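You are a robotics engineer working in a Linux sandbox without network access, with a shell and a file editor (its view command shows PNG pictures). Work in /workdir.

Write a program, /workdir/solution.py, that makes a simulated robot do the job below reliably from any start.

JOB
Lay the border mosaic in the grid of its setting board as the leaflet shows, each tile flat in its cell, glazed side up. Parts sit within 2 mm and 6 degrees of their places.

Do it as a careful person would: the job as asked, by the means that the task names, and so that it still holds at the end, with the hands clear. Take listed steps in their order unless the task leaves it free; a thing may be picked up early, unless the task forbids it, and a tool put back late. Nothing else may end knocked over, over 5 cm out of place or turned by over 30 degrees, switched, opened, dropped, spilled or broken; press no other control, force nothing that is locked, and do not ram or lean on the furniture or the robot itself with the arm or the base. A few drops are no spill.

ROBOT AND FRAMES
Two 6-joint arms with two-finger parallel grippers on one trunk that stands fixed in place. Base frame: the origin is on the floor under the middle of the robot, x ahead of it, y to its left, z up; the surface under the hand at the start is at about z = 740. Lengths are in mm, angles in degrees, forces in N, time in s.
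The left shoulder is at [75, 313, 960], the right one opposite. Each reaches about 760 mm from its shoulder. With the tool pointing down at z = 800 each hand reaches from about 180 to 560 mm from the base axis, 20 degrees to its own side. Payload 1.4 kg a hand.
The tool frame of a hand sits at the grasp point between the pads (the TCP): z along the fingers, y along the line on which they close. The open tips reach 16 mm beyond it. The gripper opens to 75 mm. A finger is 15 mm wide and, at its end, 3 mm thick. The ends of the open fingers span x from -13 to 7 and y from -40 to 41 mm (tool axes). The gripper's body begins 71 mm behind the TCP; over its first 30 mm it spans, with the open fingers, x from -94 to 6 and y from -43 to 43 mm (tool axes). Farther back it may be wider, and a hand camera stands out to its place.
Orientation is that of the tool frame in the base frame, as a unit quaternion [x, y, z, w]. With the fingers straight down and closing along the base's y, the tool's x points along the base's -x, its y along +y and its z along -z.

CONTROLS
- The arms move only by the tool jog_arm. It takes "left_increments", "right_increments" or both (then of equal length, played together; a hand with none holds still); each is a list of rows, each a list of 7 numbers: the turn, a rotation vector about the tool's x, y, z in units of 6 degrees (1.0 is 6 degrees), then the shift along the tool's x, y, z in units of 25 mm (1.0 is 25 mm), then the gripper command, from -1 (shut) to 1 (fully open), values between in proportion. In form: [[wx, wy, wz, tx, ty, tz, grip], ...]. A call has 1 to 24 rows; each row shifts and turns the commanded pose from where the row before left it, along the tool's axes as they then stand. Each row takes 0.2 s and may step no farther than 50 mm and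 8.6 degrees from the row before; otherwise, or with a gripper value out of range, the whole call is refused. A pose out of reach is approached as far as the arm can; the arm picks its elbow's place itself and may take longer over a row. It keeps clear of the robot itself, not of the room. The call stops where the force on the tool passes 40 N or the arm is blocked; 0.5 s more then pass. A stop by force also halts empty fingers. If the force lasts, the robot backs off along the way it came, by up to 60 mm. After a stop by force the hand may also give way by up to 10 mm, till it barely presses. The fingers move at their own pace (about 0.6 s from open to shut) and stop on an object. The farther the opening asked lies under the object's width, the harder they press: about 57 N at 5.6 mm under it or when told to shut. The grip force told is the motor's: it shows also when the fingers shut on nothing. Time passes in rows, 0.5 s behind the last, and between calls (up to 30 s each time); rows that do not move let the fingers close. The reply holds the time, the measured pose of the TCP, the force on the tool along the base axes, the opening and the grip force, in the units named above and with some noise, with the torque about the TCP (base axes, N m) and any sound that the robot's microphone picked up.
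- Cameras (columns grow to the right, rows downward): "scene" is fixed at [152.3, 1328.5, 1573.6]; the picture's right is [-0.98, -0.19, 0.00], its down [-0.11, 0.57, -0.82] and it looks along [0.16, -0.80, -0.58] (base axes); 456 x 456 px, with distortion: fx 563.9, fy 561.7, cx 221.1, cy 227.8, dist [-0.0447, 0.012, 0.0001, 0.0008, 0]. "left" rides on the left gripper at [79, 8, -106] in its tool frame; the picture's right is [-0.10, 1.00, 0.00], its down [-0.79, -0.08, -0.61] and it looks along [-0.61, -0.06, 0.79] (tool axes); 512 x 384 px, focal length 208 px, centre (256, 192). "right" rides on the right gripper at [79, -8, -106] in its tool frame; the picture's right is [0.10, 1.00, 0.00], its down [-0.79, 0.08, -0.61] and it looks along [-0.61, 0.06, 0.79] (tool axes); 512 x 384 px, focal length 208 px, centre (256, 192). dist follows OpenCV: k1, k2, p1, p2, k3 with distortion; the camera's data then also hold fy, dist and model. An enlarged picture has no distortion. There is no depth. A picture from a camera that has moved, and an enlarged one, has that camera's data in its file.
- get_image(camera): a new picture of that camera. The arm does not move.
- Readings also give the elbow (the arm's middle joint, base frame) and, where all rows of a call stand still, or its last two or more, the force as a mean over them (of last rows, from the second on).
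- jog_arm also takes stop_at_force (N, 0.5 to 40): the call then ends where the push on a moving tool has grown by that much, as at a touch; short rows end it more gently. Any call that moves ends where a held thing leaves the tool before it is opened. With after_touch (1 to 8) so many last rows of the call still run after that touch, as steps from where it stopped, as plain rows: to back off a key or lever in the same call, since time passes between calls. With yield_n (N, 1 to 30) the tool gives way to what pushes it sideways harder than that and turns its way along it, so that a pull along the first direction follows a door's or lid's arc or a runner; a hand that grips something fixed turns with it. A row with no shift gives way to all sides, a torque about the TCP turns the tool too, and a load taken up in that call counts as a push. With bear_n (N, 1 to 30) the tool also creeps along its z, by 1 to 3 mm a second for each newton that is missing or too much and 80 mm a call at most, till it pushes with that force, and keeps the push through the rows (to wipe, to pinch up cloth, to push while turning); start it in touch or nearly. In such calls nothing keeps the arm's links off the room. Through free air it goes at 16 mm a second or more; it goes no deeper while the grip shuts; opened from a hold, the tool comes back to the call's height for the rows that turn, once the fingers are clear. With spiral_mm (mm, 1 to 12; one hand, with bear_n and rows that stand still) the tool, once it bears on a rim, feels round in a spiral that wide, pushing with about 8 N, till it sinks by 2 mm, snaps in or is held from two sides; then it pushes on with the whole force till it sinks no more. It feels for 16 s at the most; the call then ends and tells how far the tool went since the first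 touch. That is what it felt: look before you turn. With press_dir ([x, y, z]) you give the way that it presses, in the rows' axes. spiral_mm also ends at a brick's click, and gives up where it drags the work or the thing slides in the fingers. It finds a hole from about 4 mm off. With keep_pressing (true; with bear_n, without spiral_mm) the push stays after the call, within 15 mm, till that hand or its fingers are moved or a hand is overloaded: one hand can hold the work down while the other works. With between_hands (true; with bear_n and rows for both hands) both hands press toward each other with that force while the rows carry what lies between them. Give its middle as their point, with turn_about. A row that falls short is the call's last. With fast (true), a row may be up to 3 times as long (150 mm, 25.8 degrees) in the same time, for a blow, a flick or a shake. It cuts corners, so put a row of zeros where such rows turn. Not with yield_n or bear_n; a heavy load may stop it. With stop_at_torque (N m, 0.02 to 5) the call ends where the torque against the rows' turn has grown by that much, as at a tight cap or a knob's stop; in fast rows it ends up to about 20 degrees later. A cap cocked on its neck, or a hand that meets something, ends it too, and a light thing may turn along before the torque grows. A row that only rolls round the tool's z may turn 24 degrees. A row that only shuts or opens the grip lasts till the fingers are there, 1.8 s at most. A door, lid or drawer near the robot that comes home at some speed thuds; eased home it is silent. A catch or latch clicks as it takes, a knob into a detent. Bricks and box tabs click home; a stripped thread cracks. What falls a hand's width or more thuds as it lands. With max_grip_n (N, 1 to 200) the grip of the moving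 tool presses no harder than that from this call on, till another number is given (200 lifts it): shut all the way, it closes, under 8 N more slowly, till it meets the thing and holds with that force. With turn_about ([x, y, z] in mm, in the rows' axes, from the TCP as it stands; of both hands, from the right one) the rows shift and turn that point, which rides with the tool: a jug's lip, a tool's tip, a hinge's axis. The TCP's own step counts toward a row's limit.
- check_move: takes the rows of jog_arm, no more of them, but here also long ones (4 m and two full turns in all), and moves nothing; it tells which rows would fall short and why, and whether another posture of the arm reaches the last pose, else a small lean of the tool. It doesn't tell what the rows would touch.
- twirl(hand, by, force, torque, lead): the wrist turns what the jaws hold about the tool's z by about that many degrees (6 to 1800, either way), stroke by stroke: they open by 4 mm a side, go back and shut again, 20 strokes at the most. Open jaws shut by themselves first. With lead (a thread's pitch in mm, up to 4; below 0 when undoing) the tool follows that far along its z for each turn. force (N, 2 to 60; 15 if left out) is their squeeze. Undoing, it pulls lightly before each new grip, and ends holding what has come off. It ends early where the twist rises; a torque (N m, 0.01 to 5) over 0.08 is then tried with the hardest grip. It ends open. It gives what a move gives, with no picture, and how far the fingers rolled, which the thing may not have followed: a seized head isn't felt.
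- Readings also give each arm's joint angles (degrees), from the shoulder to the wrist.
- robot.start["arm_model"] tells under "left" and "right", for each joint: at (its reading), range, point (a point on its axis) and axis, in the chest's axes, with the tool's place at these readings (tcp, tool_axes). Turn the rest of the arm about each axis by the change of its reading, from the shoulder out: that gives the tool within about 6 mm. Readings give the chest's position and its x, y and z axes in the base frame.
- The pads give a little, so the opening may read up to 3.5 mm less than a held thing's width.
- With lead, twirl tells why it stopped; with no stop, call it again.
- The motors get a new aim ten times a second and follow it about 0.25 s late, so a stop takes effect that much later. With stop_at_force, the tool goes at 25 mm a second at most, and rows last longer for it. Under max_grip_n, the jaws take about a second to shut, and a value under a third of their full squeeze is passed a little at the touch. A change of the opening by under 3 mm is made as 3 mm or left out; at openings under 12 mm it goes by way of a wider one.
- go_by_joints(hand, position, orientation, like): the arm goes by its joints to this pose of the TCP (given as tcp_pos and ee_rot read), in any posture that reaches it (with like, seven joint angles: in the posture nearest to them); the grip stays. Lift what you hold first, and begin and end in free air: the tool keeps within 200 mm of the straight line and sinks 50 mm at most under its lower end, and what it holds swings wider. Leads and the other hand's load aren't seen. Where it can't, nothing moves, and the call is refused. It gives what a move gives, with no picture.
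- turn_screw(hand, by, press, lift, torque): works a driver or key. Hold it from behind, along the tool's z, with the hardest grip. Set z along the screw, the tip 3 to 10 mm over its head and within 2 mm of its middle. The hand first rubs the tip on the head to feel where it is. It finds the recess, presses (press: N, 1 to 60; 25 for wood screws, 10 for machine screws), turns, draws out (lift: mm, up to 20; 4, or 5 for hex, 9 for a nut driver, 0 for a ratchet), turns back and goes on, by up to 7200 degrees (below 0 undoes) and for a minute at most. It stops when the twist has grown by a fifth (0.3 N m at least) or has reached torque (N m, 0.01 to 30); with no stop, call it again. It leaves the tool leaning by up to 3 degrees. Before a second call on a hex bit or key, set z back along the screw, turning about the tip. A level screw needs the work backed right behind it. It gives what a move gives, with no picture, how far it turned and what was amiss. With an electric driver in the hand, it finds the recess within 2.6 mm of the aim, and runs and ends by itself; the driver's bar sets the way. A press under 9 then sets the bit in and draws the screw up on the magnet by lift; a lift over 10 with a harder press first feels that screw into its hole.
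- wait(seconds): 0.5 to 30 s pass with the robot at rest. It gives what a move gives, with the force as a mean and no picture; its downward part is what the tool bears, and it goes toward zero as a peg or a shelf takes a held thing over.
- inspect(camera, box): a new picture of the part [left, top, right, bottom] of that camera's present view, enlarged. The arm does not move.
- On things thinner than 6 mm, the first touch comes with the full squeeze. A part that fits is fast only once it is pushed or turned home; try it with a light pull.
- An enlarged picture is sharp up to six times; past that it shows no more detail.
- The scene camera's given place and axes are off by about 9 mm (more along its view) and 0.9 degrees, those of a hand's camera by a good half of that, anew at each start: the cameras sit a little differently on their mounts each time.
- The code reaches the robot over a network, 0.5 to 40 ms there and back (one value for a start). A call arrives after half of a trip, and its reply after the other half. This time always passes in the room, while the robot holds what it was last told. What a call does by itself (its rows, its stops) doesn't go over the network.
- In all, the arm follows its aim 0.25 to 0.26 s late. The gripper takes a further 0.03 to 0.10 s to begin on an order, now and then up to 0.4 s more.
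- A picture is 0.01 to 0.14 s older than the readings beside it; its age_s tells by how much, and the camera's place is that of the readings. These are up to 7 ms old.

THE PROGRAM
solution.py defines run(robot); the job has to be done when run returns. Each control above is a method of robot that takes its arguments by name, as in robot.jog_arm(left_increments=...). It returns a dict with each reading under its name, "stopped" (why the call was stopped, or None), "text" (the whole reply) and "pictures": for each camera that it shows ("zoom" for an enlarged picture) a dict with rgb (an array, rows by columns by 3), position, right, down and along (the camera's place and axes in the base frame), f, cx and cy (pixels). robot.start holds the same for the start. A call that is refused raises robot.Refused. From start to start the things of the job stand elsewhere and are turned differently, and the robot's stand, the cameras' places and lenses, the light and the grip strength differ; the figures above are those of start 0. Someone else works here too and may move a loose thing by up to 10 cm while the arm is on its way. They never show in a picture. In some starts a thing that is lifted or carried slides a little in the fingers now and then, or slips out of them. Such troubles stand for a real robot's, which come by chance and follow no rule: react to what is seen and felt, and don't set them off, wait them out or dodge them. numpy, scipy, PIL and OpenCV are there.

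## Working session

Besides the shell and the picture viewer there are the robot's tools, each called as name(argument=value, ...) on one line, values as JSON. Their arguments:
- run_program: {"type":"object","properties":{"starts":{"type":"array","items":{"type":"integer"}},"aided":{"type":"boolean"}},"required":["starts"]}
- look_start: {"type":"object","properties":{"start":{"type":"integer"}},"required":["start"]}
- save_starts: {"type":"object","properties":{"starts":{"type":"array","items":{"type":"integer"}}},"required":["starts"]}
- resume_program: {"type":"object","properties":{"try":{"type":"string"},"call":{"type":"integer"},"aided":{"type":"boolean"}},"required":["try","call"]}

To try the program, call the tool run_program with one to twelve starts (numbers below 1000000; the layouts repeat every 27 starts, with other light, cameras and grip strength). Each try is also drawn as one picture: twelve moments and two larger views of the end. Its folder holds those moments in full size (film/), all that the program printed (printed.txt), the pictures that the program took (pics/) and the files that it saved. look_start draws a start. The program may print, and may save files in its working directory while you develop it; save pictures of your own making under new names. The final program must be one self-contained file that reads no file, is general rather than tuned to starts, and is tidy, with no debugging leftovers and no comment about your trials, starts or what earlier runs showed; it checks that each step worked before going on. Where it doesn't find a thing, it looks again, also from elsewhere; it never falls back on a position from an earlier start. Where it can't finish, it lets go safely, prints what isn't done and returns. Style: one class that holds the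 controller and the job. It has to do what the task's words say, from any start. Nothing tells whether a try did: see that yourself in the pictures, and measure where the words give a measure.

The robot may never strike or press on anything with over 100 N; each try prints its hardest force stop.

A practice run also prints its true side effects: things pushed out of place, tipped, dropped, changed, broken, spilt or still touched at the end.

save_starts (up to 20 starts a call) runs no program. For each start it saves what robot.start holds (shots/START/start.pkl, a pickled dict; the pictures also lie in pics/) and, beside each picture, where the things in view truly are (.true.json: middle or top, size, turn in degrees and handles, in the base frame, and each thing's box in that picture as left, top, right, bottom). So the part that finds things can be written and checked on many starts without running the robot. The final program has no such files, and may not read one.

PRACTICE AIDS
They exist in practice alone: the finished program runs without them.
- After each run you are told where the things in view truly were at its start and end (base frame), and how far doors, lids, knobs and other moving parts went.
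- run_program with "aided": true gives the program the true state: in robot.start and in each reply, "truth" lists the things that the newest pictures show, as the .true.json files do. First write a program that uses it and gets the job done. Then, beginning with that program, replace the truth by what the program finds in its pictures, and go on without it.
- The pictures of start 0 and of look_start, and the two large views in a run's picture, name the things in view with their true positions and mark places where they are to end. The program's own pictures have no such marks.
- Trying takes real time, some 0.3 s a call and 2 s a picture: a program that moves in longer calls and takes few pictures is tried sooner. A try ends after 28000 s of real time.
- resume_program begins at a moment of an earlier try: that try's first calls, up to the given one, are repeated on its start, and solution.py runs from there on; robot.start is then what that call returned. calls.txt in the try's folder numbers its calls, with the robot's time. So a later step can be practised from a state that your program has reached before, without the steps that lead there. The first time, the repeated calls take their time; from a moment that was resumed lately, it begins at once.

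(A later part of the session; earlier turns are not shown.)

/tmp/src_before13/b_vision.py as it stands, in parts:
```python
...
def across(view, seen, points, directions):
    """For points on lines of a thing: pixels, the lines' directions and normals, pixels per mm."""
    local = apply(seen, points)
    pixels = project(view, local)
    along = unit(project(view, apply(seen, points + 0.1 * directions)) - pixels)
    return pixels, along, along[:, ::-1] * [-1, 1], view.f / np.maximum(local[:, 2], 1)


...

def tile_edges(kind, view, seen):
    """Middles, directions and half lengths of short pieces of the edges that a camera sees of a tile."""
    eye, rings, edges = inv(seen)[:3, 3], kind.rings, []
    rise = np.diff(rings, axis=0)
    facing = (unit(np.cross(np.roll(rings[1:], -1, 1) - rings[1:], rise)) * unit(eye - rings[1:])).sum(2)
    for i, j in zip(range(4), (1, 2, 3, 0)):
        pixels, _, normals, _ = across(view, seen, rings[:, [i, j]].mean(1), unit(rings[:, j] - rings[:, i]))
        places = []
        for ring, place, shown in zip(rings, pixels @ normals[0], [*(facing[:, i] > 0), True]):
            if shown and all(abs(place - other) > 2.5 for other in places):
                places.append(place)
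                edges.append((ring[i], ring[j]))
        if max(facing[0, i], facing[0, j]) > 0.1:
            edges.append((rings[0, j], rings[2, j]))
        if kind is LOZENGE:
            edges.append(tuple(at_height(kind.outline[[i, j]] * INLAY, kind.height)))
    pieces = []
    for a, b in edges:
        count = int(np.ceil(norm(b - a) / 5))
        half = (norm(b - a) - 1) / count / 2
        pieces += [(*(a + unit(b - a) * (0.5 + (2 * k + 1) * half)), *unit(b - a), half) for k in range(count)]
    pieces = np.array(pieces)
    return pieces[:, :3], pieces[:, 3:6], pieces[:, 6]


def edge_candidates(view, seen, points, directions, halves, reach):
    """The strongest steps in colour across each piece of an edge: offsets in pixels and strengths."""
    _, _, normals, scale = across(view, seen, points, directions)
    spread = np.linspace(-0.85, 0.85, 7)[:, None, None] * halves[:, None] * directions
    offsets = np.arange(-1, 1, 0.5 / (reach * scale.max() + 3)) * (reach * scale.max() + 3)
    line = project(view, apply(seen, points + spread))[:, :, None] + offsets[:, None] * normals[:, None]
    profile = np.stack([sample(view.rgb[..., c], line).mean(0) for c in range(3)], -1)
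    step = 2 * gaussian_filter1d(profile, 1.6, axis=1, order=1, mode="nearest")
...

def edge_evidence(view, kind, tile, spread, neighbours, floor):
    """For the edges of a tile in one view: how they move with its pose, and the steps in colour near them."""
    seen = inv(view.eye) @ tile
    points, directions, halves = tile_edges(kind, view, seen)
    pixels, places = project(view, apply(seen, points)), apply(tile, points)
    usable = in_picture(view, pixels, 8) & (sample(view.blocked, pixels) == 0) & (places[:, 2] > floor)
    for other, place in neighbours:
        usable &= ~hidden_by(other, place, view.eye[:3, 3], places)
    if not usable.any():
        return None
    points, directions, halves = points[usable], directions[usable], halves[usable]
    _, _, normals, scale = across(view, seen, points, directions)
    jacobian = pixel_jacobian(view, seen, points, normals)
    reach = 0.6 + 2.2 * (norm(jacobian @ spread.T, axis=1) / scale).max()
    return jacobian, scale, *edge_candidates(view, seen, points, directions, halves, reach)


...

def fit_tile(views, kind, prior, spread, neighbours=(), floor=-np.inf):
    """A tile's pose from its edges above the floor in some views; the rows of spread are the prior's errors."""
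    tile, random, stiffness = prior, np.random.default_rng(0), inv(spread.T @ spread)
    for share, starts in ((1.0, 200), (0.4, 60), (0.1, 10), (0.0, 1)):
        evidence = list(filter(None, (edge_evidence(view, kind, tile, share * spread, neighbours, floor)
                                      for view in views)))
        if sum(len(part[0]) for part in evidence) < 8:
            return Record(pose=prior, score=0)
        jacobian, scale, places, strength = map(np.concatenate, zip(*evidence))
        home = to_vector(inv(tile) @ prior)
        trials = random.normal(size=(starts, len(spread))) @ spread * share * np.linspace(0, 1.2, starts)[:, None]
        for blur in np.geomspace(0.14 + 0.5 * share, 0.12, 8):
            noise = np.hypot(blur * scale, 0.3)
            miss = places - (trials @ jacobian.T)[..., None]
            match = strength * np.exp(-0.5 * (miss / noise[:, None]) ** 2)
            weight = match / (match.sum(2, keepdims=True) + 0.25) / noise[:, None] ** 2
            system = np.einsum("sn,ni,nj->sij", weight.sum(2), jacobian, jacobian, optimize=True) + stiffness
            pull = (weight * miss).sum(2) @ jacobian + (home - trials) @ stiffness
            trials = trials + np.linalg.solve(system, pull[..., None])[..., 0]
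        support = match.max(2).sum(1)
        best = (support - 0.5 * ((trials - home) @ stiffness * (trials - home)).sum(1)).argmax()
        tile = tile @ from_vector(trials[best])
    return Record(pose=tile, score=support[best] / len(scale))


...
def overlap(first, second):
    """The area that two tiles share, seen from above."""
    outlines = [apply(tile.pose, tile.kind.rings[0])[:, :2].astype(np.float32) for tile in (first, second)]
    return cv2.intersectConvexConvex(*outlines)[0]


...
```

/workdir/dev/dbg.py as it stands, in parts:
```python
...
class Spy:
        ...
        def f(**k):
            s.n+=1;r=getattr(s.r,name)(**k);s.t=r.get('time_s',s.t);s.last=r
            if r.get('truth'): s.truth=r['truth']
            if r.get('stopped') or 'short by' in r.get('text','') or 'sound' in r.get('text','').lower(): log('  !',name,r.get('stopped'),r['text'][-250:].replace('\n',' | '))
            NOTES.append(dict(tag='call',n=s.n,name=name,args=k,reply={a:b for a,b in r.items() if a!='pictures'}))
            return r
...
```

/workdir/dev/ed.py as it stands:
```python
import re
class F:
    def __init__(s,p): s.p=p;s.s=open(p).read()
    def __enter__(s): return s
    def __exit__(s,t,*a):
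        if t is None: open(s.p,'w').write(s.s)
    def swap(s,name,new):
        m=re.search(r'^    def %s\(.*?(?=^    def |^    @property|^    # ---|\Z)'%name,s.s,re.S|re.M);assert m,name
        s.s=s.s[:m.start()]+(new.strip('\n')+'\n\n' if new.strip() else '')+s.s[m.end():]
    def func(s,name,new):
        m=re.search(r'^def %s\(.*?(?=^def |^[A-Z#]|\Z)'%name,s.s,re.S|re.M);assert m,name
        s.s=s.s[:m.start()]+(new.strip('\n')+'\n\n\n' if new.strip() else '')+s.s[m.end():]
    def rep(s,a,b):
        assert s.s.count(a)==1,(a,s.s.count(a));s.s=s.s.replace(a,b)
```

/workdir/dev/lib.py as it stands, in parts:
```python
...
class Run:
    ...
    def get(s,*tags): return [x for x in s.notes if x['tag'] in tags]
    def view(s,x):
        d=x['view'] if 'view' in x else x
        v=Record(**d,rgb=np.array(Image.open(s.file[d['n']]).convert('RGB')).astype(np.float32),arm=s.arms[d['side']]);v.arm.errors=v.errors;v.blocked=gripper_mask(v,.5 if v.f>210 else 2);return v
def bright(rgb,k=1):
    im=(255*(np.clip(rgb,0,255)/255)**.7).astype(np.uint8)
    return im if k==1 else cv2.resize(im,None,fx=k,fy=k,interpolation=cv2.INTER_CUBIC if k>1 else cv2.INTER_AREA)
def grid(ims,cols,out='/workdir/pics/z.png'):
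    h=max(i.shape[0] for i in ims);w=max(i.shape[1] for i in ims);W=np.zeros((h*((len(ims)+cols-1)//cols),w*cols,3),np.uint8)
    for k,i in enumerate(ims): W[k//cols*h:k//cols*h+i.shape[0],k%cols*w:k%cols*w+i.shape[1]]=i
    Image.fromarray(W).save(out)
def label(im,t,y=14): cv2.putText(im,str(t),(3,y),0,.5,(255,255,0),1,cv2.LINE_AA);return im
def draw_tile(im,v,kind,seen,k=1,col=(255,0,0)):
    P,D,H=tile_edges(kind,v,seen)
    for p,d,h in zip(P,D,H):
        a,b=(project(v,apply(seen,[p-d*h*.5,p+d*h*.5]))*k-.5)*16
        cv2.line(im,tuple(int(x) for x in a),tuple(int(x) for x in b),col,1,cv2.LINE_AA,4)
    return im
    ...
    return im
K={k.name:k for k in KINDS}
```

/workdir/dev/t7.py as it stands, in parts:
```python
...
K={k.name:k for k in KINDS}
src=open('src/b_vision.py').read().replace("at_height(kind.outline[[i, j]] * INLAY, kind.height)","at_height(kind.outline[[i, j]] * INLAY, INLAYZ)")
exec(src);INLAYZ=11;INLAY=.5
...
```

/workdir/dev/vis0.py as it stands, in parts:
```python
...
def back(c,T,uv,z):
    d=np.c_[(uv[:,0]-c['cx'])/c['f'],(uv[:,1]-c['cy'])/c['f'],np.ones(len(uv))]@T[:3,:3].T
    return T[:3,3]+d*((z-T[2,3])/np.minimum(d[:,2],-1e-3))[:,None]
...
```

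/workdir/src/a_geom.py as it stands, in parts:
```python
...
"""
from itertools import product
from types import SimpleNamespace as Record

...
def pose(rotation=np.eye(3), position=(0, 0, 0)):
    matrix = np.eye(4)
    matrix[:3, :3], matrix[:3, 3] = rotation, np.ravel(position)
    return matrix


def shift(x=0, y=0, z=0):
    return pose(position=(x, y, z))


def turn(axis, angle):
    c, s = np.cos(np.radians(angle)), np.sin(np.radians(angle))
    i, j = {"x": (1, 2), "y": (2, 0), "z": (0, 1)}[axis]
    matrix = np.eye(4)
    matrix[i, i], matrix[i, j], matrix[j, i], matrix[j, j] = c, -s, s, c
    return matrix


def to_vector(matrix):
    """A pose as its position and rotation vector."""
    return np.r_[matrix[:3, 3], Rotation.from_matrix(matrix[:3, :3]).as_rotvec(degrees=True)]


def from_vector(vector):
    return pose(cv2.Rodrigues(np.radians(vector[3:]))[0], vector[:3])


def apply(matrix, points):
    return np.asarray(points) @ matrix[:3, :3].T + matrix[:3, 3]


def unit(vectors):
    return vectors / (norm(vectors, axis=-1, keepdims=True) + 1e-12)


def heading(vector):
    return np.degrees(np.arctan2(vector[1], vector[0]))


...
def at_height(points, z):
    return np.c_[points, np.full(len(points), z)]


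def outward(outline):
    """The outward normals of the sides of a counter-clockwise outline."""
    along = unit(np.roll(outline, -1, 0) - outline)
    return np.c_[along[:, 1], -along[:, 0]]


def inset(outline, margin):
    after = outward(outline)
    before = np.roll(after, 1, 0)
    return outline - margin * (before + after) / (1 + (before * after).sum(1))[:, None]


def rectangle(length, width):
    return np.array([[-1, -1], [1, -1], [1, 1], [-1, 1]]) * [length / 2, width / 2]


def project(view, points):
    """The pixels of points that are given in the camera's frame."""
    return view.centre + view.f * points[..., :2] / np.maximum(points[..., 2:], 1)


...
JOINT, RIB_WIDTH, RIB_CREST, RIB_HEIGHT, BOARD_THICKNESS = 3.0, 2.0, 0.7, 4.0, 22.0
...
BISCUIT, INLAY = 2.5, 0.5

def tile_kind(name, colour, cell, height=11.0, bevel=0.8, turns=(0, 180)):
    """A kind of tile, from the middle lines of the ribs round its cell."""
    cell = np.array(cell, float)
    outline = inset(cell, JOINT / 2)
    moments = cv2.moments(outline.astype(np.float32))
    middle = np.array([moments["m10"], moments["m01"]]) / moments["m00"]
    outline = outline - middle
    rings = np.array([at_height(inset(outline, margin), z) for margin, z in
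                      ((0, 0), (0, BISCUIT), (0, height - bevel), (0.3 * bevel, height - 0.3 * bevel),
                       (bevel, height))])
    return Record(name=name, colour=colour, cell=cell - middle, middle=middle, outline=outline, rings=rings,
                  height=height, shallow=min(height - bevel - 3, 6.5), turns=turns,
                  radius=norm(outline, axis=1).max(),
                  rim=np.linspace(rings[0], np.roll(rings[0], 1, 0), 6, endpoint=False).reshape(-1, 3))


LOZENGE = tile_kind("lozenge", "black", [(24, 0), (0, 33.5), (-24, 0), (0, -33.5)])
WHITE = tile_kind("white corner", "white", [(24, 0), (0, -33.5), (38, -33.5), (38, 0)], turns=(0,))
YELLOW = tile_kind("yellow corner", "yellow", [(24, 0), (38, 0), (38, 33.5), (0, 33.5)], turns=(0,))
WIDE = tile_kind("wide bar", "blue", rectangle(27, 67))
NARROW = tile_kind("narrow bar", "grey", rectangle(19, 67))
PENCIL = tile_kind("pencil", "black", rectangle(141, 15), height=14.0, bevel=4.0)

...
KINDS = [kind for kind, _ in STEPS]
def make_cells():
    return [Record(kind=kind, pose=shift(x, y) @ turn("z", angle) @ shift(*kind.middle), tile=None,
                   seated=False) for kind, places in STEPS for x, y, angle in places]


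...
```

run_program(starts=[0,10])

```text
start 0: the program ran to its end; ended at 96 s after 88 calls; force stops 0; side effects: none; picture: runs/020_start0/film.png
truly, at the start (base frame, mm): wide bar tile middle [304.0, -132.0, 745.0], turned 87.0 degrees; lozenge tile middle [479.0, -101.0, 745.0], turned -88.0 degrees; narrow bar tile middle [426.0, 580.0, 745.0], turned -11.0 degrees; narrow bar tile middle [502.0, 66.0, 745.0], turned -178.0 degrees; corner tile middle [402.0, -4.0, 745.0], turned 153.0 degrees; corner tile middle [542.0, -12.0, 745.0], turned 125.0 degrees; corner tile middle [308.0, 497.0, 745.0], turned -77.0 degrees; corner tile middle [427.0, 662.0, 745.0], turned -29.0 degrees; pencil tile middle [235.0, 115.0, 747.0], turned 118.0 degrees; pencil tile middle [467.0, 144.0, 747.0], turned -88.0 degrees; wide bar tile middle [335.0, 662.0, 745.0], turned -96.0 degrees; lozenge tile middle [657.0, 494.0, 745.0], turned -165.0 degrees; narrow bar tile middle [233.0, -39.0, 745.0], turned -52.0 degrees; narrow bar tile middle [390.0, -138.0, 745.0], turned 100.0 degrees; corner tile middle [507.0, 548.0, 745.0], turned 48.0 degrees; corner tile middle [559.0, 473.0, 745.0], turned 52.0 degrees
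truly, at the end (base frame, mm): lozenge tile middle [479.0, -101.0, 745.0], turned -88.0 degrees; narrow bar tile middle [426.0, 580.0, 745.0], turned -11.0 degrees; narrow bar tile middle [502.0, 66.0, 745.0], turned -178.0 degrees; corner tile middle [402.0, -4.0, 745.0], turned 153.0 degrees; corner tile middle [542.0, -12.0, 745.0], turned 125.0 degrees; corner tile middle [308.0, 497.0, 745.0], turned -77.0 degrees; corner tile middle [427.0, 662.0, 745.0], turned -29.0 degrees; pencil tile middle [235.0, 115.0, 747.0], turned 118.0 degrees; pencil tile middle [467.0, 144.0, 747.0], turned -88.0 degrees; wide bar tile middle [319.0, 661.0, 745.0], turned -95.0 degrees; lozenge tile middle [657.0, 494.0, 745.0], turned -165.0 degrees; narrow bar tile middle [390.0, -138.0, 745.0], turned 100.0 degrees; corner tile middle [507.0, 548.0, 745.0], turned 48.0 degrees; corner tile middle [559.0, 473.0, 745.0], turned 52.0 degrees; corner tile middle [571.0, 172.0, 745.0], turned -50.0 degrees; corner tile middle [355.0, 599.0, 745.0], turned -107.0 degrees
calls 88 sim 96.2 real 116 cpu 7

start 10: the program ran to its end; ended at 166 s after 153 calls; force stops 0; side effects: none; picture: runs/020_start10/film.png
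truly, at the start (base frame, mm): wide bar tile middle [339.0, 313.0, 745.0], turned 27.0 degrees; lozenge tile middle [424.0, 166.0, 745.0], turned -37.0 degrees; narrow bar tile middle [479.0, 315.0, 745.0], turned 113.0 degrees; corner tile middle [548.0, 529.0, 745.0], turned 70.0 degrees; corner tile middle [624.0, 357.0, 745.0], turned -21.0 degrees; corner tile middle [32.0, 727.0, 745.0], turned -24.0 degrees; corner tile middle [125.0, 742.0, 745.0], turned -135.0 degrees; pencil tile middle [410.0, 382.0, 747.0], turned 176.0 degrees; pencil tile middle [376.0, 533.0, 747.0], turned 130.0 degrees; lozenge tile middle [-66.0, 887.0, 745.0], turned 168.0 degrees; narrow bar tile middle [303.0, 154.0, 745.0], turned -167.0 degrees; narrow bar tile middle [241.0, 246.0, 745.0], turned -63.0 degrees; corner tile middle [229.0, 740.0, 745.0], turned -159.0 degrees; corner tile middle [491.0, 122.0, 745.0], turned -72.0 degrees; corner tile middle [167.0, 780.0, 745.0], turned 21.0 degrees; pencil tile middle [246.0, 592.0, 747.0], turned -56.0 degrees
truly, at the end (base frame, mm): wide bar tile middle [345.0, 302.0, 745.0], turned 27.0 degrees; lozenge tile middle [424.0, 166.0, 745.0], turned -37.0 degrees; narrow bar tile middle [-76.0, 743.0, 745.0], turned 82.0 degrees; narrow bar tile middle [455.0, 310.0, 745.0], turned 112.0 degrees; corner tile middle [548.0, 529.0, 745.0], turned 70.0 degrees; corner tile middle [624.0, 357.0, 745.0], turned -21.0 degrees; corner tile middle [32.0, 727.0, 745.0], turned -24.0 degrees; corner tile middle [125.0, 742.0, 745.0], turned -135.0 degrees; pencil tile middle [410.0, 382.0, 747.0], turned 176.0 degrees; pencil tile middle [383.0, 540.0, 746.0], turned 130.0 degrees; wide bar tile middle [-165.0, 699.0, 745.0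], turned -153.0 degrees; lozenge tile middle [-66.0, 887.0, 745.0], turned 168.0 degrees; narrow bar tile middle [303.0, 154.0, 745.0], turned -167.0 degrees; narrow bar tile middle [241.0, 246.0, 745.0], turned -63.0 degrees; corner tile middle [-195.0, 770.0, 745.0], turned -113.0 degrees; corner tile middle [491.0, 122.0, 745.0], turned -72.0 degrees
calls 153 sim 166.4 real 194 cpu 8
```

```bash
cd /workdir && cat runs/020_start0/log.txt runs/020_start10/log.txt | grep -v check_move | cut -c1-150; python3 - <<'E'
exec(open('/workdir/dev/lib.py').read())
ims=[]
for n in ('020_start0','020_start10'):
    R=Run(n)
    for x in R.get('after'): ims.append(label(bright(R.view(x).rgb),x['n']))
grid(ims,3)
E
```

```text
  65   68.7    match [-1.5  7.5] 0.61 0.47
  68   71.1    match [ 1.5 -6. ] 0.51 0.34
  68   71.1 TROUBLE the pencil isn't where it was
  74   80.2    match [-1.5 -1.5] 0.94 0.99
  75   80.2    locate [-0.07  1.23  1.68 -0.2  -0.75 -2.9 ] 0.55
  80   84.5 TOPPLE wide bar 1 [-0.33 12.84 14.75] [343.5  670.7  740.73]
  81   86.6    touch [331.66 671.38 751.21] [-1.0, -2.9, 4.9]
  82   88.7    touch [331.76 671.28 751.21] [-1.2, -1.1, 7.0]
  83   91.3    rub to [324.37 672.56 751.45] [5.6, 3.5, 6.1]
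  84   93.3    rub to [317.15 672.18 751.18] [3.6, 1.9, 6.6]
  85   94.2    lifted [308.86 671.8  767.34]
  82   87.1    match [-1.5  7.5] 0.61 0.48
  85   89.5    match [-1.5  3. ] 0.58 0.53
  86   89.5    locate [-2.96 -0.09 -4.23 -0.07  0.13  1.28] 0.50
  89   92.3 TOPPLE pencil -1 [-0.03 -2.9  18.27] [375.45 527.43 734.18]
  90   94.4    touch [377.29 530.38 745.59] [0.0, -0.9, 6.3]
  91   96.6    touch [377.35 530.32 745.46] [-1.6, -0.9, 7.1]
  92   99.1    rub to [389.83 541.14 741.3 ] [-2.4, -2.1, 1.3]
  93  100.3    lifted [390.72 541.72 759.34]
  99  104.6    match [-4.5  0. ] 0.58 0.47
 100  104.6    locate [-4.1  -0.11 -3.07  0.02 -0.12 -3.25] 0.35
 103  107.3 TOPPLE pencil 1 [-0.1   6.8  15.87] [383.87 532.64 731.11]
 104  109.5    touch [378.01 528.8  743.28] [-1.0, -1.0, 8.1]
 105  111.6    touch [377.98 529.19 743.66] [-2.2, -1.6, 5.6]
 106  114.2    rub to [365.33 519.91 738.09] [1.7, 1.1, -0.7]
 107  115.3    lifted [363.59 519.53 757.14]
 113  120.7    match [ 1.5 12. ] 0.96 0.96
 117  124.2    match [0.  1.5] 0.91 0.93
 118  124.2    locate [-2.03 -1.96 -2.31  0.07  0.72 -1.54] 0.31
 123  128.3 TOPPLE narrow bar 1 [ 0.48  8.1  14.68] [473.4  308.96 736.1 ]
 124  130.4    touch [465.21 306.37 740.96] [0.1, 0.1, 4.1]
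 125  132.6    touch [465.19 306.72 740.73] [-0.1, 0.7, 6.6]
 126  135.1    rub to [463.16 304.05 740.7 ] [4.3, 0.0, 7.5]
 127  137.5    rub to [455.35 302.67 740.59] [4.3, 0.4, 8.1]
 128  139.1    rub to [449.06 301.31 740.68] [3.4, -0.1, 6.9]
 129  140.2    lifted [434.64 298.15 754.94]
 135  146.6    match [-9.  -1.5] 0.97 0.98
 139  150.0    match [0. 0.] 0.91 0.91
 140  150.0    locate [ 5.01 -0.35 -7.38 -0.13  0.03  0.57] 0.54
 145  154.2 TOPPLE wide bar -1 [  0.51 -12.27  15.34] [335.77 304.67 731.03]
 146  156.4    touch [341.35 294.41 744.13] [-1.7, -0.7, 9.0]
 147  158.5    touch [341.42 294.11 744.32] [-1.9, -0.6, 6.6]
 148  161.3    rub to [342.92 284.89 744.48] [-2.8, 1.5, 5.0]
 149  163.0    rub to [347.   280.29 744.68] [-3.4, 1.1, 3.7]
 150  164.2    lifted [354.7  277.96 761.34]
```

View /workdir/pics/z.png

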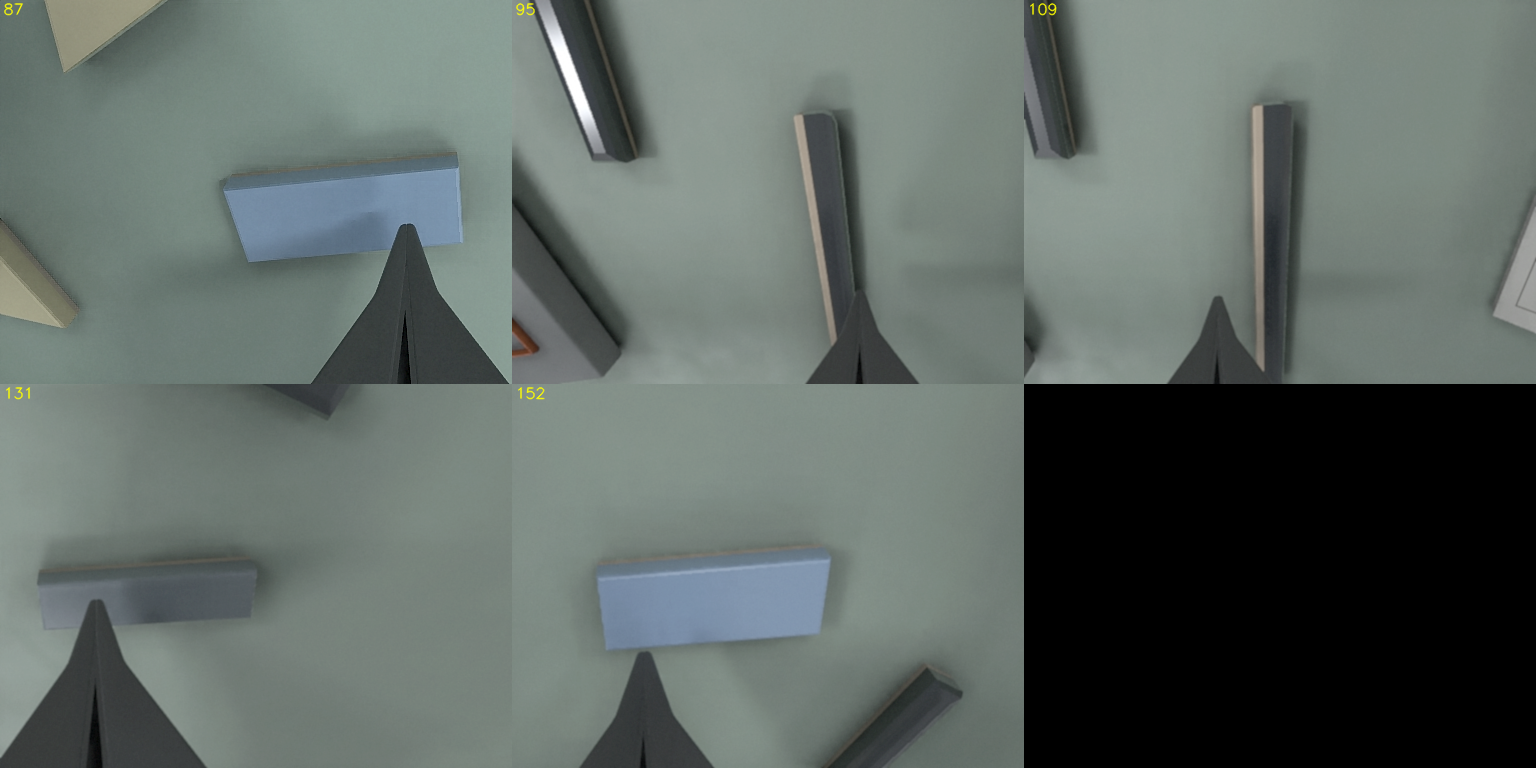

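```bash
cd /workdir && cp -r src /tmp/src_v1 && python3 - <<'E'
exec(open('dev/ed.py').read())
with F('src/a_geom.py') as f:
    f.rep("from itertools import product\n","from functools import partial\nfrom itertools import product\n")
    f.func('tile_kind','''
def make_shape(name, colour, rings, outline, shallow, turns):
    """A tile as it lies on one of its faces: rings round its body, and the outline that it covers."""
    return Record(name=name, colour=colour, rings=rings, outline=outline, shallow=shallow, turns=turns,
                  height=rings[..., 2].max(), radius=norm(outline, axis=1).max(), foot=at_height(outline, 0),
                  rim=at_height(np.linspace(outline, np.roll(outline, 1, 0), 6, endpoint=False).reshape(-1, 2), 0))


def turned_over(kind, side, angle):
    """A tile rolled over one of its sides by 90 or 180 degrees; rolling about its x brings it back."""
    rings = apply(turn("x", -angle) @ turn("z", 90 - heading(outward(kind.outline)[side])), kind.rings)
    low, high = rings.min((0, 1)), rings.max((0, 1))
    if angle == 90:
        rings = rings - np.r_[(low + high)[:2] / 2, low[2]]
        shape = make_shape(kind.name + " on its side", kind.colour, rings, rectangle(*(high - low)[:2]), 6.5, (0,))
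        shape.bare = np.linspace(*(rings[0] + rings[1])[np.argsort(rings[0, :, 2])[-2:]] / 2, 24)[2:-2]
    else:
        rings = rings - [0, 0, low[2]]
        shape = make_shape(kind.name + " upside down", "yellow", rings, rings[0, ::-1, :2], 6.5, kind.turns)
        shape.bare = shape.rim * 0.7 + [0, 0, shape.height]
    shape.upright = kind
    return shape


def tile_kind(name, colour, cell, side, height=11.0, bevel=0.8, turns=(0, 180)):
    """A kind of tile, from the middle lines of the ribs round its cell and a side on which it can stand."""
    cell = np.array(cell, float)
    outline = inset(cell, JOINT / 2)
    moments = cv2.moments(outline.astype(np.float32))
    middle = np.array([moments["m10"], moments["m01"]]) / moments["m00"]
    outline = outline - middle
    rings = np.array([at_height(inset(outline, margin), z) for margin, z in
                      ((0, 0), (0, BISCUIT), (0, height - bevel), (0.3 * bevel, height - 0.3 * bevel),
                       (bevel, height))])
    kind = make_shape(name, colour, rings, outline, min(height - bevel - 3, 6.5), turns)
    kind.cell, kind.middle, kind.upright = cell - middle, middle, kind
    kind.shapes = [kind, turned_over(kind, side, 90), turned_over(kind, side, 180)]
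    return kind
''')
    f.rep('''(-24, 0), (0, -33.5)])''','''(-24, 0), (0, -33.5)], 0)''')
    f.rep('''(38, 0)], turns=(0,))''','''(38, 0)], 2, turns=(0,))''')
    f.rep('''(0, 33.5)], turns=(0,))''','''(0, 33.5)], 1, turns=(0,))''')
    f.rep('rectangle(27, 67))','rectangle(27, 67), 1)');f.rep('rectangle(19, 67))','rectangle(19, 67), 1)')
    f.rep('rectangle(141, 15), height','rectangle(141, 15), 0, height')
with F('src/b_vision.py') as f:
    f.func('tile_edges','''
def tile_edges(kind, view, seen):
    """The edges that a camera sees of a tile, as pairs of points."""
    eye, rings, edges = inv(seen)[:3, 3], kind.rings, []
    rise = np.diff(rings, axis=0)
    facing = (unit(np.cross(np.roll(rings[1:], -1, 1) - rings[1:], rise)) * unit(eye - rings[1:])).sum(2)
    for i, j in zip(range(4), (1, 2, 3, 0)):
        pixels, _, normals, _ = across(view, seen, rings[:, [i, j]].mean(1), unit(rings[:, j] - rings[:, i]))
        faces = np.r_[(rings[0, 0] - eye) @ rise[0, 0], facing[:, i], (eye - rings[-1, 0]) @ rise[0, 0]] > 0
        places = []
        for ring, place, shown in zip(rings, pixels @ normals[0], faces[:-1] | faces[1:]):
            if shown and all(abs(place - other) > 2.5 for other in places):
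                places.append(place)
                edges.append((ring[i], ring[j]))
        if max(facing[0, i], facing[0, j]) > 0.1:
            edges.append((rings[0, j], rings[2, j]))
        if kind is LOZENGE:
            edges.append(tuple(at_height(kind.outline[[i, j]] * INLAY, kind.height)))
    return edges


def short_pieces(edges):
    """Middles, directions and half lengths of short pieces of some edges."""
    pieces = []
    for a, b in edges:
        length = norm(b - a)
        count, along = int(np.ceil(length / 5)), (b - a) / length
        half = (length - 1) / count / 2
        pieces += [(*(a + along * (0.5 + (2 * k + 1) * half)), *along, half) for k in range(count)]
    pieces = np.reshape(pieces, (-1, 7))
    return pieces[:, :3], pieces[:, 3:6], pieces[:, 6]
''')
    f.rep('''def edge_evidence(view, kind, tile, spread, neighbours, floor):
    """For the edges of a tile in one view: how they move with its pose, and the steps in colour near them."""
    seen = inv(view.eye) @ tile
    points, directions, halves = tile_edges(kind, view, seen)
    pixels, places = project(view, apply(seen, points)), apply(tile, points)''','''def edge_evidence(view, edges, thing, spread, neighbours, floor):
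    """For the edges of a thing in one view: how they move with its pose, and the steps in colour near them."""
    seen = inv(view.eye) @ thing
    points, directions, halves = short_pieces(edges(view, seen))
    pixels, places = project(view, apply(seen, points)), apply(thing, points)''')
    f.func('fit_tile','''
def fit_edges(views, edges, prior, spread, neighbours=(), floor=-np.inf):
    """A thing's pose from its edges above the floor in some views; the rows of spread are the prior's errors."""
    thing, random, stiffness = prior, np.random.default_rng(0), inv(spread.T @ spread)
    for share, starts in ((1.0, 200), (0.4, 60), (0.1, 10), (0.0, 1)):
        evidence = list(filter(None, (edge_evidence(view, edges, thing, share * spread, neighbours, floor)
                                      for view in views)))
        if sum(len(part[0]) for part in evidence) < 8:
            return Record(pose=prior, score=0, support=0)
        jacobian, scale, places, strength = map(np.concatenate, zip(*evidence))
        home = to_vector(inv(thing) @ prior)
        trials = random.normal(size=(starts, len(spread))) @ spread * share * np.linspace(0, 1.2, starts)[:, None]
        for blur in np.geomspace(0.14 + 0.5 * share, 0.12, 8):
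            noise = np.hypot(blur * scale, 0.3)
            miss = places - (trials @ jacobian.T)[..., None]
            match = strength * np.exp(-0.5 * (miss / noise[:, None]) ** 2)
            weight = match / (match.sum(2, keepdims=True) + 0.25) / noise[:, None] ** 2
            system = np.einsum("sn,ni,nj->sij", weight.sum(2), jacobian, jacobian, optimize=True) + stiffness
            pull = (weight * miss).sum(2) @ jacobian + (home - trials) @ stiffness
            trials = trials + np.linalg.solve(system, pull[..., None])[..., 0]
        support = match.max(2).sum(1)
        best = (support - 0.5 * ((trials - home) @ stiffness * (trials - home)).sum(1)).argmax()
        thing = thing @ from_vector(trials[best])
    return Record(pose=thing, score=support[best] / len(scale), support=support[best])


def fit_tile(views, kind, *arguments):
    return fit_edges(views, partial(tile_edges, kind), *arguments)
''')
    f.rep("apply(tile.pose, tile.kind.rings[0])[:, :2]","apply(tile.pose, tile.kind.foot)[:, :2]")
E
sed -i 's/    P,D,H=tile_edges(kind,v,seen)/    P,D,H=short_pieces(tile_edges(kind,v,seen))/; s/^K={k.name:k for k in KINDS}/K={s.name:s for k in KINDS for s in k.shapes}/' dev/lib.py
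cat > dev/t23.py <<'E'
exec(open('dev/lib.py').read())
for k in KINDS:
    for s in k.shapes: print(s.name,s.height.round(1),s.outline.round(1).tolist(),(outward(s.outline)*s.outline).sum(1).round(1))
R=Run(sys.argv[1]);cells=make_cells()
def settle(kind,t,shrink):
    c=min((c.pose@turn('z',a) for c in cells if c.kind is kind for a in kind.turns),key=lambda p:norm(to_vector(inv(p)@t)))
    d=to_vector(inv(c)@t);return c@shift(*np.clip(d[:2],-.5,.5)*shrink,-.8)
out=[];seen_n=set()
for x in R.get('register'):
    if len(x['laid'])<3 or x['ribs'] is None: continue
    key=(len(x['laid']),x['n']//25)
    if key in seen_n: continue
    seen_n.add(key)
    v=R.view(x);board=x['board'];eye=v.eye;v.eye=inv(board)@eye;row=[]
    t0=time.time()
    for shrink in (0,.8):
        laid=[(K[k],settle(K[k],t,shrink)) for k,t in x['laid']]
        piv=shift(*x['cell'][:3,3])
        E=[]
        for k,t in laid:
            if k is not PENCIL and norm(t[:2,3]-piv[:2,3])<130:
                r=apply(inv(piv)@t,k.rings[3]);E+=list(zip(r,np.roll(r,1,0)))
        fit=fit_edges([v],lambda *_:E,piv,np.diag([2,2,1.5,.35,.35,.5]),[(K[x['kind']],inv(board)@x['tile'])]+[l for l in laid if l[0] is PENCIL])
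        ribs=v.eye@x['ribs']@piv
        row.append(to_vector(inv(ribs)@fit.pose)[[0,1,2,5]])
    print(x['n'],x['kind'][:6],len(laid),'vis',x['visible'].sum(),'ribs',to_vector(inv(piv)@ribs)[[0,1,2,5]],'tiles-ribs',*row,'score %.2f sup %.0f t %.2f'%(fit.score,fit.support,time.time()-t0))
E
python3 dev/t23.py 019_start4 | cut -c1-190
```

```text
lozenge 11.0 [[22.2, 0.0], [0.0, 30.9], [-22.2, 0.0], [0.0, -30.9]] [18. 18. 18. 18.]
lozenge on its side 36.0 [[-25.1, -5.5], [25.1, -5.5], [25.1, 5.5], [-25.1, 5.5]] [ 5.5 25.1  5.5 25.1]
lozenge upside down 11.0 [[25.1, 18.0], [-12.9, 18.0], [-25.1, -18.0], [12.9, -18.0]] [18. 18. 18. 18.]
white corner 11.0 [[0.5, 17.7], [-21.4, -12.8], [12.2, -12.8], [12.2, 17.7]] [ 9.9 12.8 12.2 17.7]
white corner on its side 33.6 [[-15.3, -5.5], [15.3, -5.5], [15.3, 5.5], [-15.3, 5.5]] [ 5.5 15.2  5.5 15.2]
white corner upside down 11.0 [[-17.7, -12.2], [12.8, -12.2], [12.8, 21.4], [-17.7, -0.5]] [12.2 12.8  9.9 17.7]
yellow corner 11.0 [[0.5, -17.7], [12.2, -17.7], [12.2, 12.8], [-21.4, 12.8]] [17.7 12.2 12.8  9.9]
yellow corner on its side 33.6 [[-15.3, -5.5], [15.3, -5.5], [15.3, 5.5], [-15.3, 5.5]] [ 5.5 15.2  5.5 15.2]
yellow corner upside down 11.0 [[-12.8, 21.4], [-12.8, -12.2], [17.7, -12.2], [17.7, -0.5]] [12.8 12.2 17.7  9.9]
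wide bar 11.0 [[-12.0, -32.0], [12.0, -32.0], [12.0, 32.0], [-12.0, 32.0]] [32. 12. 32. 12.]
wide bar on its side 24.0 [[-32.0, -5.5], [32.0, -5.5], [32.0, 5.5], [-32.0, 5.5]] [ 5.5 32.   5.5 32. ]
wide bar upside down 11.0 [[-32.0, 12.0], [-32.0, -12.0], [32.0, -12.0], [32.0, 12.0]] [32. 12. 32. 12.]
narrow bar 11.0 [[-8.0, -32.0], [8.0, -32.0], [8.0, 32.0], [-8.0, 32.0]] [32.  8. 32.  8.]
narrow bar on its side 16.0 [[-32.0, -5.5], [32.0, -5.5], [32.0, 5.5], [-32.0, 5.5]] [ 5.5 32.   5.5 32. ]
narrow bar upside down 11.0 [[-32.0, 8.0], [-32.0, -8.0], [32.0, -8.0], [32.0, 8.0]] [32.  8. 32.  8.]
pencil 14.0 [[-69.0, -6.0], [69.0, -6.0], [69.0, 6.0], [-69.0, 6.0]] [ 6. 69.  6. 69.]
pencil on its side 12.0 [[-69.0, -7.0], [69.0, -7.0], [69.0, 7.0], [-69.0, 7.0]] [ 7. 69.  7. 69.]
pencil upside down 14.0 [[69.0, 6.0], [-69.0, 6.0], [-69.0, -6.0], [69.0, -6.0]] [ 6. 69.  6. 69.]
361 white  3 vis 500 ribs [ 0.4  -1.13 -0.14 -0.09] tiles-ribs [-0.42  0.54  0.74  0.63] [-0.48  0.16  1.13  0.57] score 0.69 sup 39 t 0.09
378 white  3 vis 505 ribs [ 0.28 -1.05  0.08 -0.21] tiles-ribs [-0.33  0.53  1.26  0.6 ] [-0.19  0.23  1.4   0.6 ] score 0.66 sup 38 t 0.08
401 white  4 vis 561 ribs [ 0.83 -1.49  2.04  0.04] tiles-ribs [-0.52 -0.17  0.28  0.2 ] [-0.12  0.18  0.28  0.2 ] score 0.68 sup 22 t 0.06
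427 white  4 vis 564 ribs [ 1.29 -2.19  2.2  -0.05] tiles-ribs [-0.33  2.7  -3.53  0.03] [ 0.07  3.05 -3.52  0.03] score 0.65 sup 21 t 0.06
458 white  4 vis 564 ribs [ 0.43 -1.73  1.88  0.03] tiles-ribs [-0.35  2.73 -3.35  0.04] [ 0.04  3.07 -3.35  0.04] score 0.63 sup 20 t 0.06
483 white  4 vis 561 ribs [ 1.12 -1.97  2.36 -0.03] tiles-ribs [-0.4   2.71 -3.43 -0.01] [-0.    3.06 -3.42 -0.01] score 0.63 sup 20 t 0.05
500 white  4 vis 577 ribs [ 0.74 -1.45  1.84  0.04] tiles-ribs [-0.43 -0.18  0.32  0.17] [-0.04  0.17  0.33  0.17] score 0.77 sup 25 t 0.05
572 white  5 vis 482 ribs [-0.08 -0.61  0.86  0.08] tiles-ribs [ 0.16 -0.15 -0.4   0.06] [0.04 0.34 0.4  0.08] score 0.75 sup 22 t 0.05
585 white  5 vis 455 ribs [ 1.02 -1.42  1.37 -0.14] tiles-ribs [ 0.09 -0.03 -0.75  0.2 ] [-0.02  0.43 -0.08  0.21] score 0.79 sup 29 t 0.07
609 white  5 vis 470 ribs [ 0.53 -1.27  0.99 -0.07] tiles-ribs [ 0.14 -0.08 -0.43  0.13] [ 0.8  -0.1  -1.15  0.18] score 0.83 sup 24 t 0.06
638 yellow 6 vis 416 ribs [-0.55 -1.23 -0.76 -0.13] tiles-ribs [-2.26 -0.34  2.24  0.03] [-1.97 -0.56  2.1   0.08] score 0.69 sup 20 t 0.06
650 yellow 6 vis 278 ribs [-1.14 -1.1  -0.96  0.07] tiles-ribs [-1.93 -0.11  1.14  0.01] [-1.14 -0.17  0.59  0.12] score 0.56 sup 22 t 0.06
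701 yellow 7 vis 459 ribs [ 0.77 -1.5   0.53 -0.01] tiles-ribs [0.11 0.34 0.33 0.26] [-0.13  0.1   0.38 -0.02] score 0.72 sup 41 t 0.10
761 yellow 8 vis 333 ribs [ 0.27 -0.8   0.25 -0.13] tiles-ribs [-1.03  0.31  1.73 -0.09] [-0.37  0.23  0.51  0.11] score 0.51 sup 54 t 0.13
779 yellow 8 vis 311 ribs [ 0.74 -1.3   0.26 -0.23] tiles-ribs [-1.07  0.2   1.85 -0.03] [-0.34  0.06  0.68  0.08] score 0.51 sup 53 t 0.13
806 yellow 8 vis 301 ribs [-0.1  -0.93 -0.01 -0.12] tiles-ribs [-0.93  0.19  1.51 -0.05] [-0.38  0.11  0.72  0.08] score 0.54 sup 57 t 0.15
827 yellow 8 vis 312 ribs [ 0.82 -1.2   0.18 -0.22] tiles-ribs [-0.94  0.13  1.67 -0.04] [-0.32  0.07  0.61  0.13] score 0.50 sup 52 t 0.15
852 yellow 8 vis 486 ribs [-0.74 -0.14 -0.22  0.01] tiles-ribs [-1.04  0.31  1.86 -0.07] [ 0.23 -0.07 -0.49 -0.06] score 0.57 sup 59 t 0.14
911 yellow 9 vis 461 ribs [ 0.46 -1.03  1.64  0.09] tiles-ribs [-0.15  0.33 -0.21 -0.03] [-0.21  0.11  0.15 -0.12] score 0.61 sup 65 t 0.14
929 yellow 9 vis 455 ribs [ 1.85 -2.19  1.84 -0.19] tiles-ribs [-4.27  0.35  0.55 -0.06] [-0.14 -0.   -0.05 -0.09] score 0.54 sup 55 t 0.14
950 yellow 9 vis 492 ribs [ 0.78 -1.02  1.05  0.06] tiles-ribs [ 0.74 -0.56  1.63  0.22] [-0.05  0.07 -0.26  0.15] score 0.60 sup 63 t 0.14
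967 wide b 10 vis 310 ribs [-1.34 -0.3  -0.25 -0.07] tiles-ribs [1.34 0.3  0.25 0.07] [1.34 0.3  0.25 0.07] score 0.00 sup 0 t 0.01
979 wide b 10 vis 291 ribs [-0.87 -1.01 -0.24 -0.22] tiles-ribs [-0.75 -0.09  1.08  0.4 ] [ 0.57 -0.21 -0.13  0.52] score 0.67 sup 11 t 0.05
1005 wide b 10 vis 294 ribs [-1.78 -0.71 -0.14 -0.01] tiles-ribs [1.13 0.03 1.12 0.1 ] [ 0.55 -0.14 -0.2   0.4 ] score 0.67 sup 10 t 0.05
1025 wide b 10 vis 294 ribs [-0.85 -1.07 -0.13 -0.2 ] tiles-ribs [-0.66 -0.07  0.92  0.31] [ 0.52 -0.21 -0.27  0.43] score 0.71 sup 13 t 0.05
1057 wide b 10 vis 296 ribs [-2.45 -0.68 -0.23 -0.03] tiles-ribs [ 4.41 -0.05  1.04  0.22] [ 0.7  -0.18 -0.33  0.39] score 0.66 sup 8 t 0.05
1086 wide b 10 vis 482 ribs [-2.13 -0.   -0.85  0.11] tiles-ribs [-0.51 -1.27  1.75  0.53] [ 0.19 -0.21  0.03  0.19] score 0.57 sup 64 t 0.13
1125 wide b 11 vis 328 ribs [-0.35 -0.77  0.75  0.06] tiles-ribs [ 0.34 -0.39  0.57 -0.43] [-0.05  0.08  0.42 -0.02] score 0.59 sup 46 t 0.13
1154 wide b 11 vis 328 ribs [ 0.65 -2.23  0.98 -0.19] tiles-ribs [-0.11  0.24  0.61  0.21] [ 0.01  0.02  0.2  -0.04] score 0.62 sup 54 t 0.13
1183 narrow 12 vis 405 ribs [ 0.56 -1.26  1.34  0.12] tiles-ribs [-0.12  0.86 -0.34  0.2 ] [ 0.14  0.08  0.16 -0.05] score 0.75 sup 75 t 0.14
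1205 narrow 12 vis 392 ribs [ 1.47 -2.56  1.18 -0.03] tiles-ribs [0.04 0.82 0.01 0.27] [0.32 0.04 0.49 0.06] score 0.71 sup 69 t 0.12
1252 narrow 13 vis 264 ribs [ 1.13 -0.62  0.31  0.03] tiles-ribs [-2.13  0.05  0.56  0.04] [-1.21  0.06 -0.45  0.02] score 0.55 sup 88 t 0.23
1277 narrow 13 vis 252 ribs [-0.8  -1.4   0.85 -0.12] tiles-ribs [ 0.04 -0.06  0.22  0.04] [ 0.21 -0.03  0.25 -0.05] score 0.51 sup 82 t 0.21
1323 narrow 14 vis 360 ribs [ 0.33 -1.28 -0.24 -0.09] tiles-ribs [0.04 0.08 0.07 0.24] [-0.01  0.02  0.04  0.03] score 0.57 sup 148 t 0.30
1334 narrow 14 vis 351 ribs [ 0.15 -0.6  -0.29  0.03] tiles-ribs [-0.04  0.15 -0.04  0.21] [-0.04  0.02 -0.04  0.07] score 0.60 sup 139 t 0.27
1354 narrow 14 vis 348 ribs [ 0.68 -0.79  0.18 -0.07] tiles-ribs [-0.04  0.14  0.02  0.23] [-0.05  0.04 -0.03  0.05] score 0.61 sup 140 t 0.27
1375 narrow 14 vis 253 ribs [ 0.71 -1.63  0.91 -0.26] tiles-ribs [0.1  0.19 0.3  0.11] [ 0.26  0.23 -0.19  0.11] score 0.68 sup 113 t 0.23
1426 narrow 15 vis 272 ribs [-0.01 -1.42  2.22 -0.03] tiles-ribs [ 1.05  0.14 -0.78 -0.05] [ 0.82  0.11 -0.08  0.06] score 0.55 sup 90 t 0.23
1450 narrow 15 vis 279 ribs [ 1.58 -2.05  3.16 -0.01] tiles-ribs [-1.04  0.24  0.14 -0.02] [-2.15  0.13  1.08  0.06] score 0.53 sup 86 t 0.22
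1482 narrow 15 vis 280 ribs [-0.02 -3.47  2.84 -0.25] tiles-ribs [ 0.93  0.21  0.39 -0.02] [ 0.81  0.03  0.91 -0.02] score 0.54 sup 88 t 0.23
1502 narrow 15 vis 279 ribs [ 2.55 -2.53  3.02 -0.14] tiles-ribs [-2.1   0.21  0.41 -0.01] [-2.21  0.08  0.96  0.03] score 0.53 sup 94 t 0.23
1528 narrow 15 vis 280 ribs [ 1.57 -2.12  2.65 -0.06] tiles-ribs [-1.79  0.26  0.5   0.03] [-1.9   0.08  0.97  0.03] score 0.54 sup 87 t 0.25
1559 pencil 16 vis 201 ribs [-0.88 -1.    0.48 -0.05] tiles-ribs [-1.94 -0.7   2.56 -0.11] [0.13 0.05 0.31 0.36] score 0.56 sup 98 t 0.24
1576 pencil 16 vis 241 ribs [-0.   -0.67 -0.11 -0.07] tiles-ribs [-1.33  0.71 -0.99  0.07] [-1.5   0.66 -0.65 -0.01] score 0.61 sup 51 t 0.15
1597 pencil 17 vis 135 ribs [ 0.   -0.66  0.01  0.13] tiles-ribs [-0.52 -1.03  0.92 -0.22] [-0.2  -1.05  0.61 -0.37] score 0.59 sup 94 t 0.22
1610 pencil 17 vis 139 ribs [-0.   -1.08 -0.   -0.26] tiles-ribs [-0.99  0.06  3.08 -0.  ] [-0.16 -0.56  0.72  0.11] score 0.59 sup 92 t 0.22
1631 pencil 17 vis 143 ribs [-0.   -0.83 -0.01 -0.04] tiles-ribs [-1.31 -0.26  2.89 -0.09] [-0.54 -0.85  0.57 -0.  ] score 0.59 sup 94 t 0.22
1650 pencil 17 vis 164 ribs [-1.46 -0.99  0.13 -0.07] tiles-ribs [ 0.3  -0.65  0.49  0.12] [ 0.63 -0.65  0.22 -0.01] score 0.58 sup 93 t 0.22
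1682 pencil 17 vis 162 ribs [-1.24 -0.89  0.1  -0.13] tiles-ribs [ 0.27 -0.64  0.81  0.19] [ 0.62 -0.64  0.49  0.03] score 0.60 sup 94 t 0.21
1703 pencil 17 vis 144 ribs [-0.   -0.46 -0.01 -0.09] tiles-ribs [-1.1  -0.65  3.13 -0.17] [-0.28 -1.28  0.61 -0.03] score 0.59 sup 94 t 0.22
1728 pencil 17 vis 198 ribs [-1.08 -1.09  0.   -0.16] tiles-ribs [ 0.75  0.05 -1.17 -0.  ] [ 0.79 -0.01 -1.23 -0.15] score 0.58 sup 113 t 0.26
1753 pencil 17 vis 201 ribs [-1.56 -0.94  0.15 -0.18] tiles-ribs [ 1.31  0.05 -1.37  0.  ] [ 1.29 -0.05 -1.48 -0.11] score 0.58 sup 112 t 0.27
1787 pencil 18 vis 150 ribs [ 0.01 -2.91  1.83  0.18] tiles-ribs [ 2.51  1.18 -1.94 -0.26] [ 1.84  0.6  -1.21 -0.25] score 0.56 sup 108 t 0.29
1805 pencil 18 vis 147 ribs [ 0.   -0.99 -0.29  0.19] tiles-ribs [ 1.99 -0.37  0.49 -0.19] [ 1.39 -0.86  1.14 -0.17] score 0.60 sup 121 t 0.29
1829 pencil 18 vis 150 ribs [ 0.01 -2.26  0.91  0.22] tiles-ribs [ 1.29  0.04  0.35 -0.11] [ 1.6  -0.04  0.08 -0.24] score 0.58 sup 114 t 0.30
1853 pencil 18 vis 142 ribs [ 0.01 -2.66  1.8   0.22] tiles-ribs [ 1.59  1.   -1.01  0.18] [ 1.34  0.67 -0.93 -0.17] score 0.58 sup 114 t 0.27
1885 pencil 18 vis 127 ribs [ 1.68 -2.11  0.97  0.04] tiles-ribs [ 1.05  0.81 -0.92  0.08] [ 0.47  0.41 -0.3   0.03] score 0.58 sup 144 t 0.34
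1903 pencil 18 vis 119 ribs [-0.59 -3.2   2.21  0.23] tiles-ribs [ 3.54  1.69 -1.82 -0.21] [ 2.82  1.19 -1.28 -0.17] score 0.58 sup 136 t 0.34
1938 pencil 18 vis 142 ribs [ 1.77 -2.48  1.25  0.03] tiles-ribs [-0.05  0.27  0.47  0.27] [ 0.02  0.08  0.14 -0.05] score 0.58 sup 144 t 0.33
1954 pencil 18 vis 112 ribs [ 0.02 -2.13  0.63  0.34] tiles-ribs [ 2.39  0.62 -0.48 -0.26] [ 1.54  0.05  0.18 -0.21] score 0.61 sup 146 t 0.36
1977 pencil 18 vis 113 ribs [-0.32 -2.69  1.64  0.4 ] tiles-ribs [ 2.57  1.49 -1.56 -0.28] [ 1.79  0.97 -0.94 -0.22] score 0.61 sup 145 t 0.32
2008 pencil 18 vis 124 ribs [ 0.42 -1.98  1.91  0.48] tiles-ribs [ 1.55  1.54 -1.73 -0.26] [ 0.7   0.99 -1.03 -0.23] score 0.61 sup 146 t 0.33
2028 pencil 18 vis 118 ribs [ 0.17 -2.92  1.67  0.25] tiles-ribs [ 2.84  1.42 -1.44 -0.27] [ 1.98  0.86 -0.8  -0.25] score 0.62 sup 146 t 0.32
2061 pencil 18 vis 153 ribs [ 0.07 -0.61 -0.15  0.13] tiles-ribs [0.11 0.42 0.44 0.03] [ 0.07  0.14  0.85 -0.01] score 0.60 sup 53 t 0.13
2078 pencil 18 vis 202 ribs [ 1.24 -1.54  1.64  0.13] tiles-ribs [ 0.38  0.85 -0.89 -0.02] [-0.15  0.19 -0.3  -0.09] score 0.53 sup 101 t 0.26
2110 pencil 18 vis 205 ribs [ 0.85 -2.14  2.43 -0.09] tiles-ribs [ 0.49  1.32 -1.56  0.21] [-0.03  0.62 -1.02  0.1 ] score 0.54 sup 106 t 0.26
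2125 pencil 18 vis 152 ribs [ 0.   -0.59 -0.17  0.13] tiles-ribs [-0.07  0.63  0.24 -0.09] [-0.11  0.33  0.7  -0.11] score 0.56 sup 46 t 0.11
2154 pencil 18 vis 153 ribs [-0.01 -0.74 -0.22  0.15] tiles-ribs [-0.01  0.3   0.45  0.08] [-0.16 -0.01  0.97 -0.15] score 0.65 sup 40 t 0.10
2175 pencil 18 vis 153 ribs [ 0.37 -0.38 -0.01  0.22] tiles-ribs [-0.13  0.17  0.65  0.13] [-0.16 -0.29  1.11  0.3 ] score 0.62 sup 48 t 0.11
2204 pencil 18 vis 169 ribs [ 0.57 -1.96  2.52  0.03] tiles-ribs [-0.48  0.49 -0.53  0.13] [-0.11  0.6  -1.23 -0.06] score 0.54 sup 106 t 0.27
2236 pencil 18 vis 175 ribs [ 0.76 -0.46 -0.14  0.15] tiles-ribs [ 0.45 -0.57  0.86  0.2 ] [-0.06 -1.    1.59 -0.11] score 0.53 sup 101 t 0.27
2251 pencil 18 vis 156 ribs [ 0.46 -0.77 -0.09  0.16] tiles-ribs [-0.02  0.19  0.69  0.05] [-0.03 -0.18  1.06  0.22] score 0.66 sup 44 t 0.11
```

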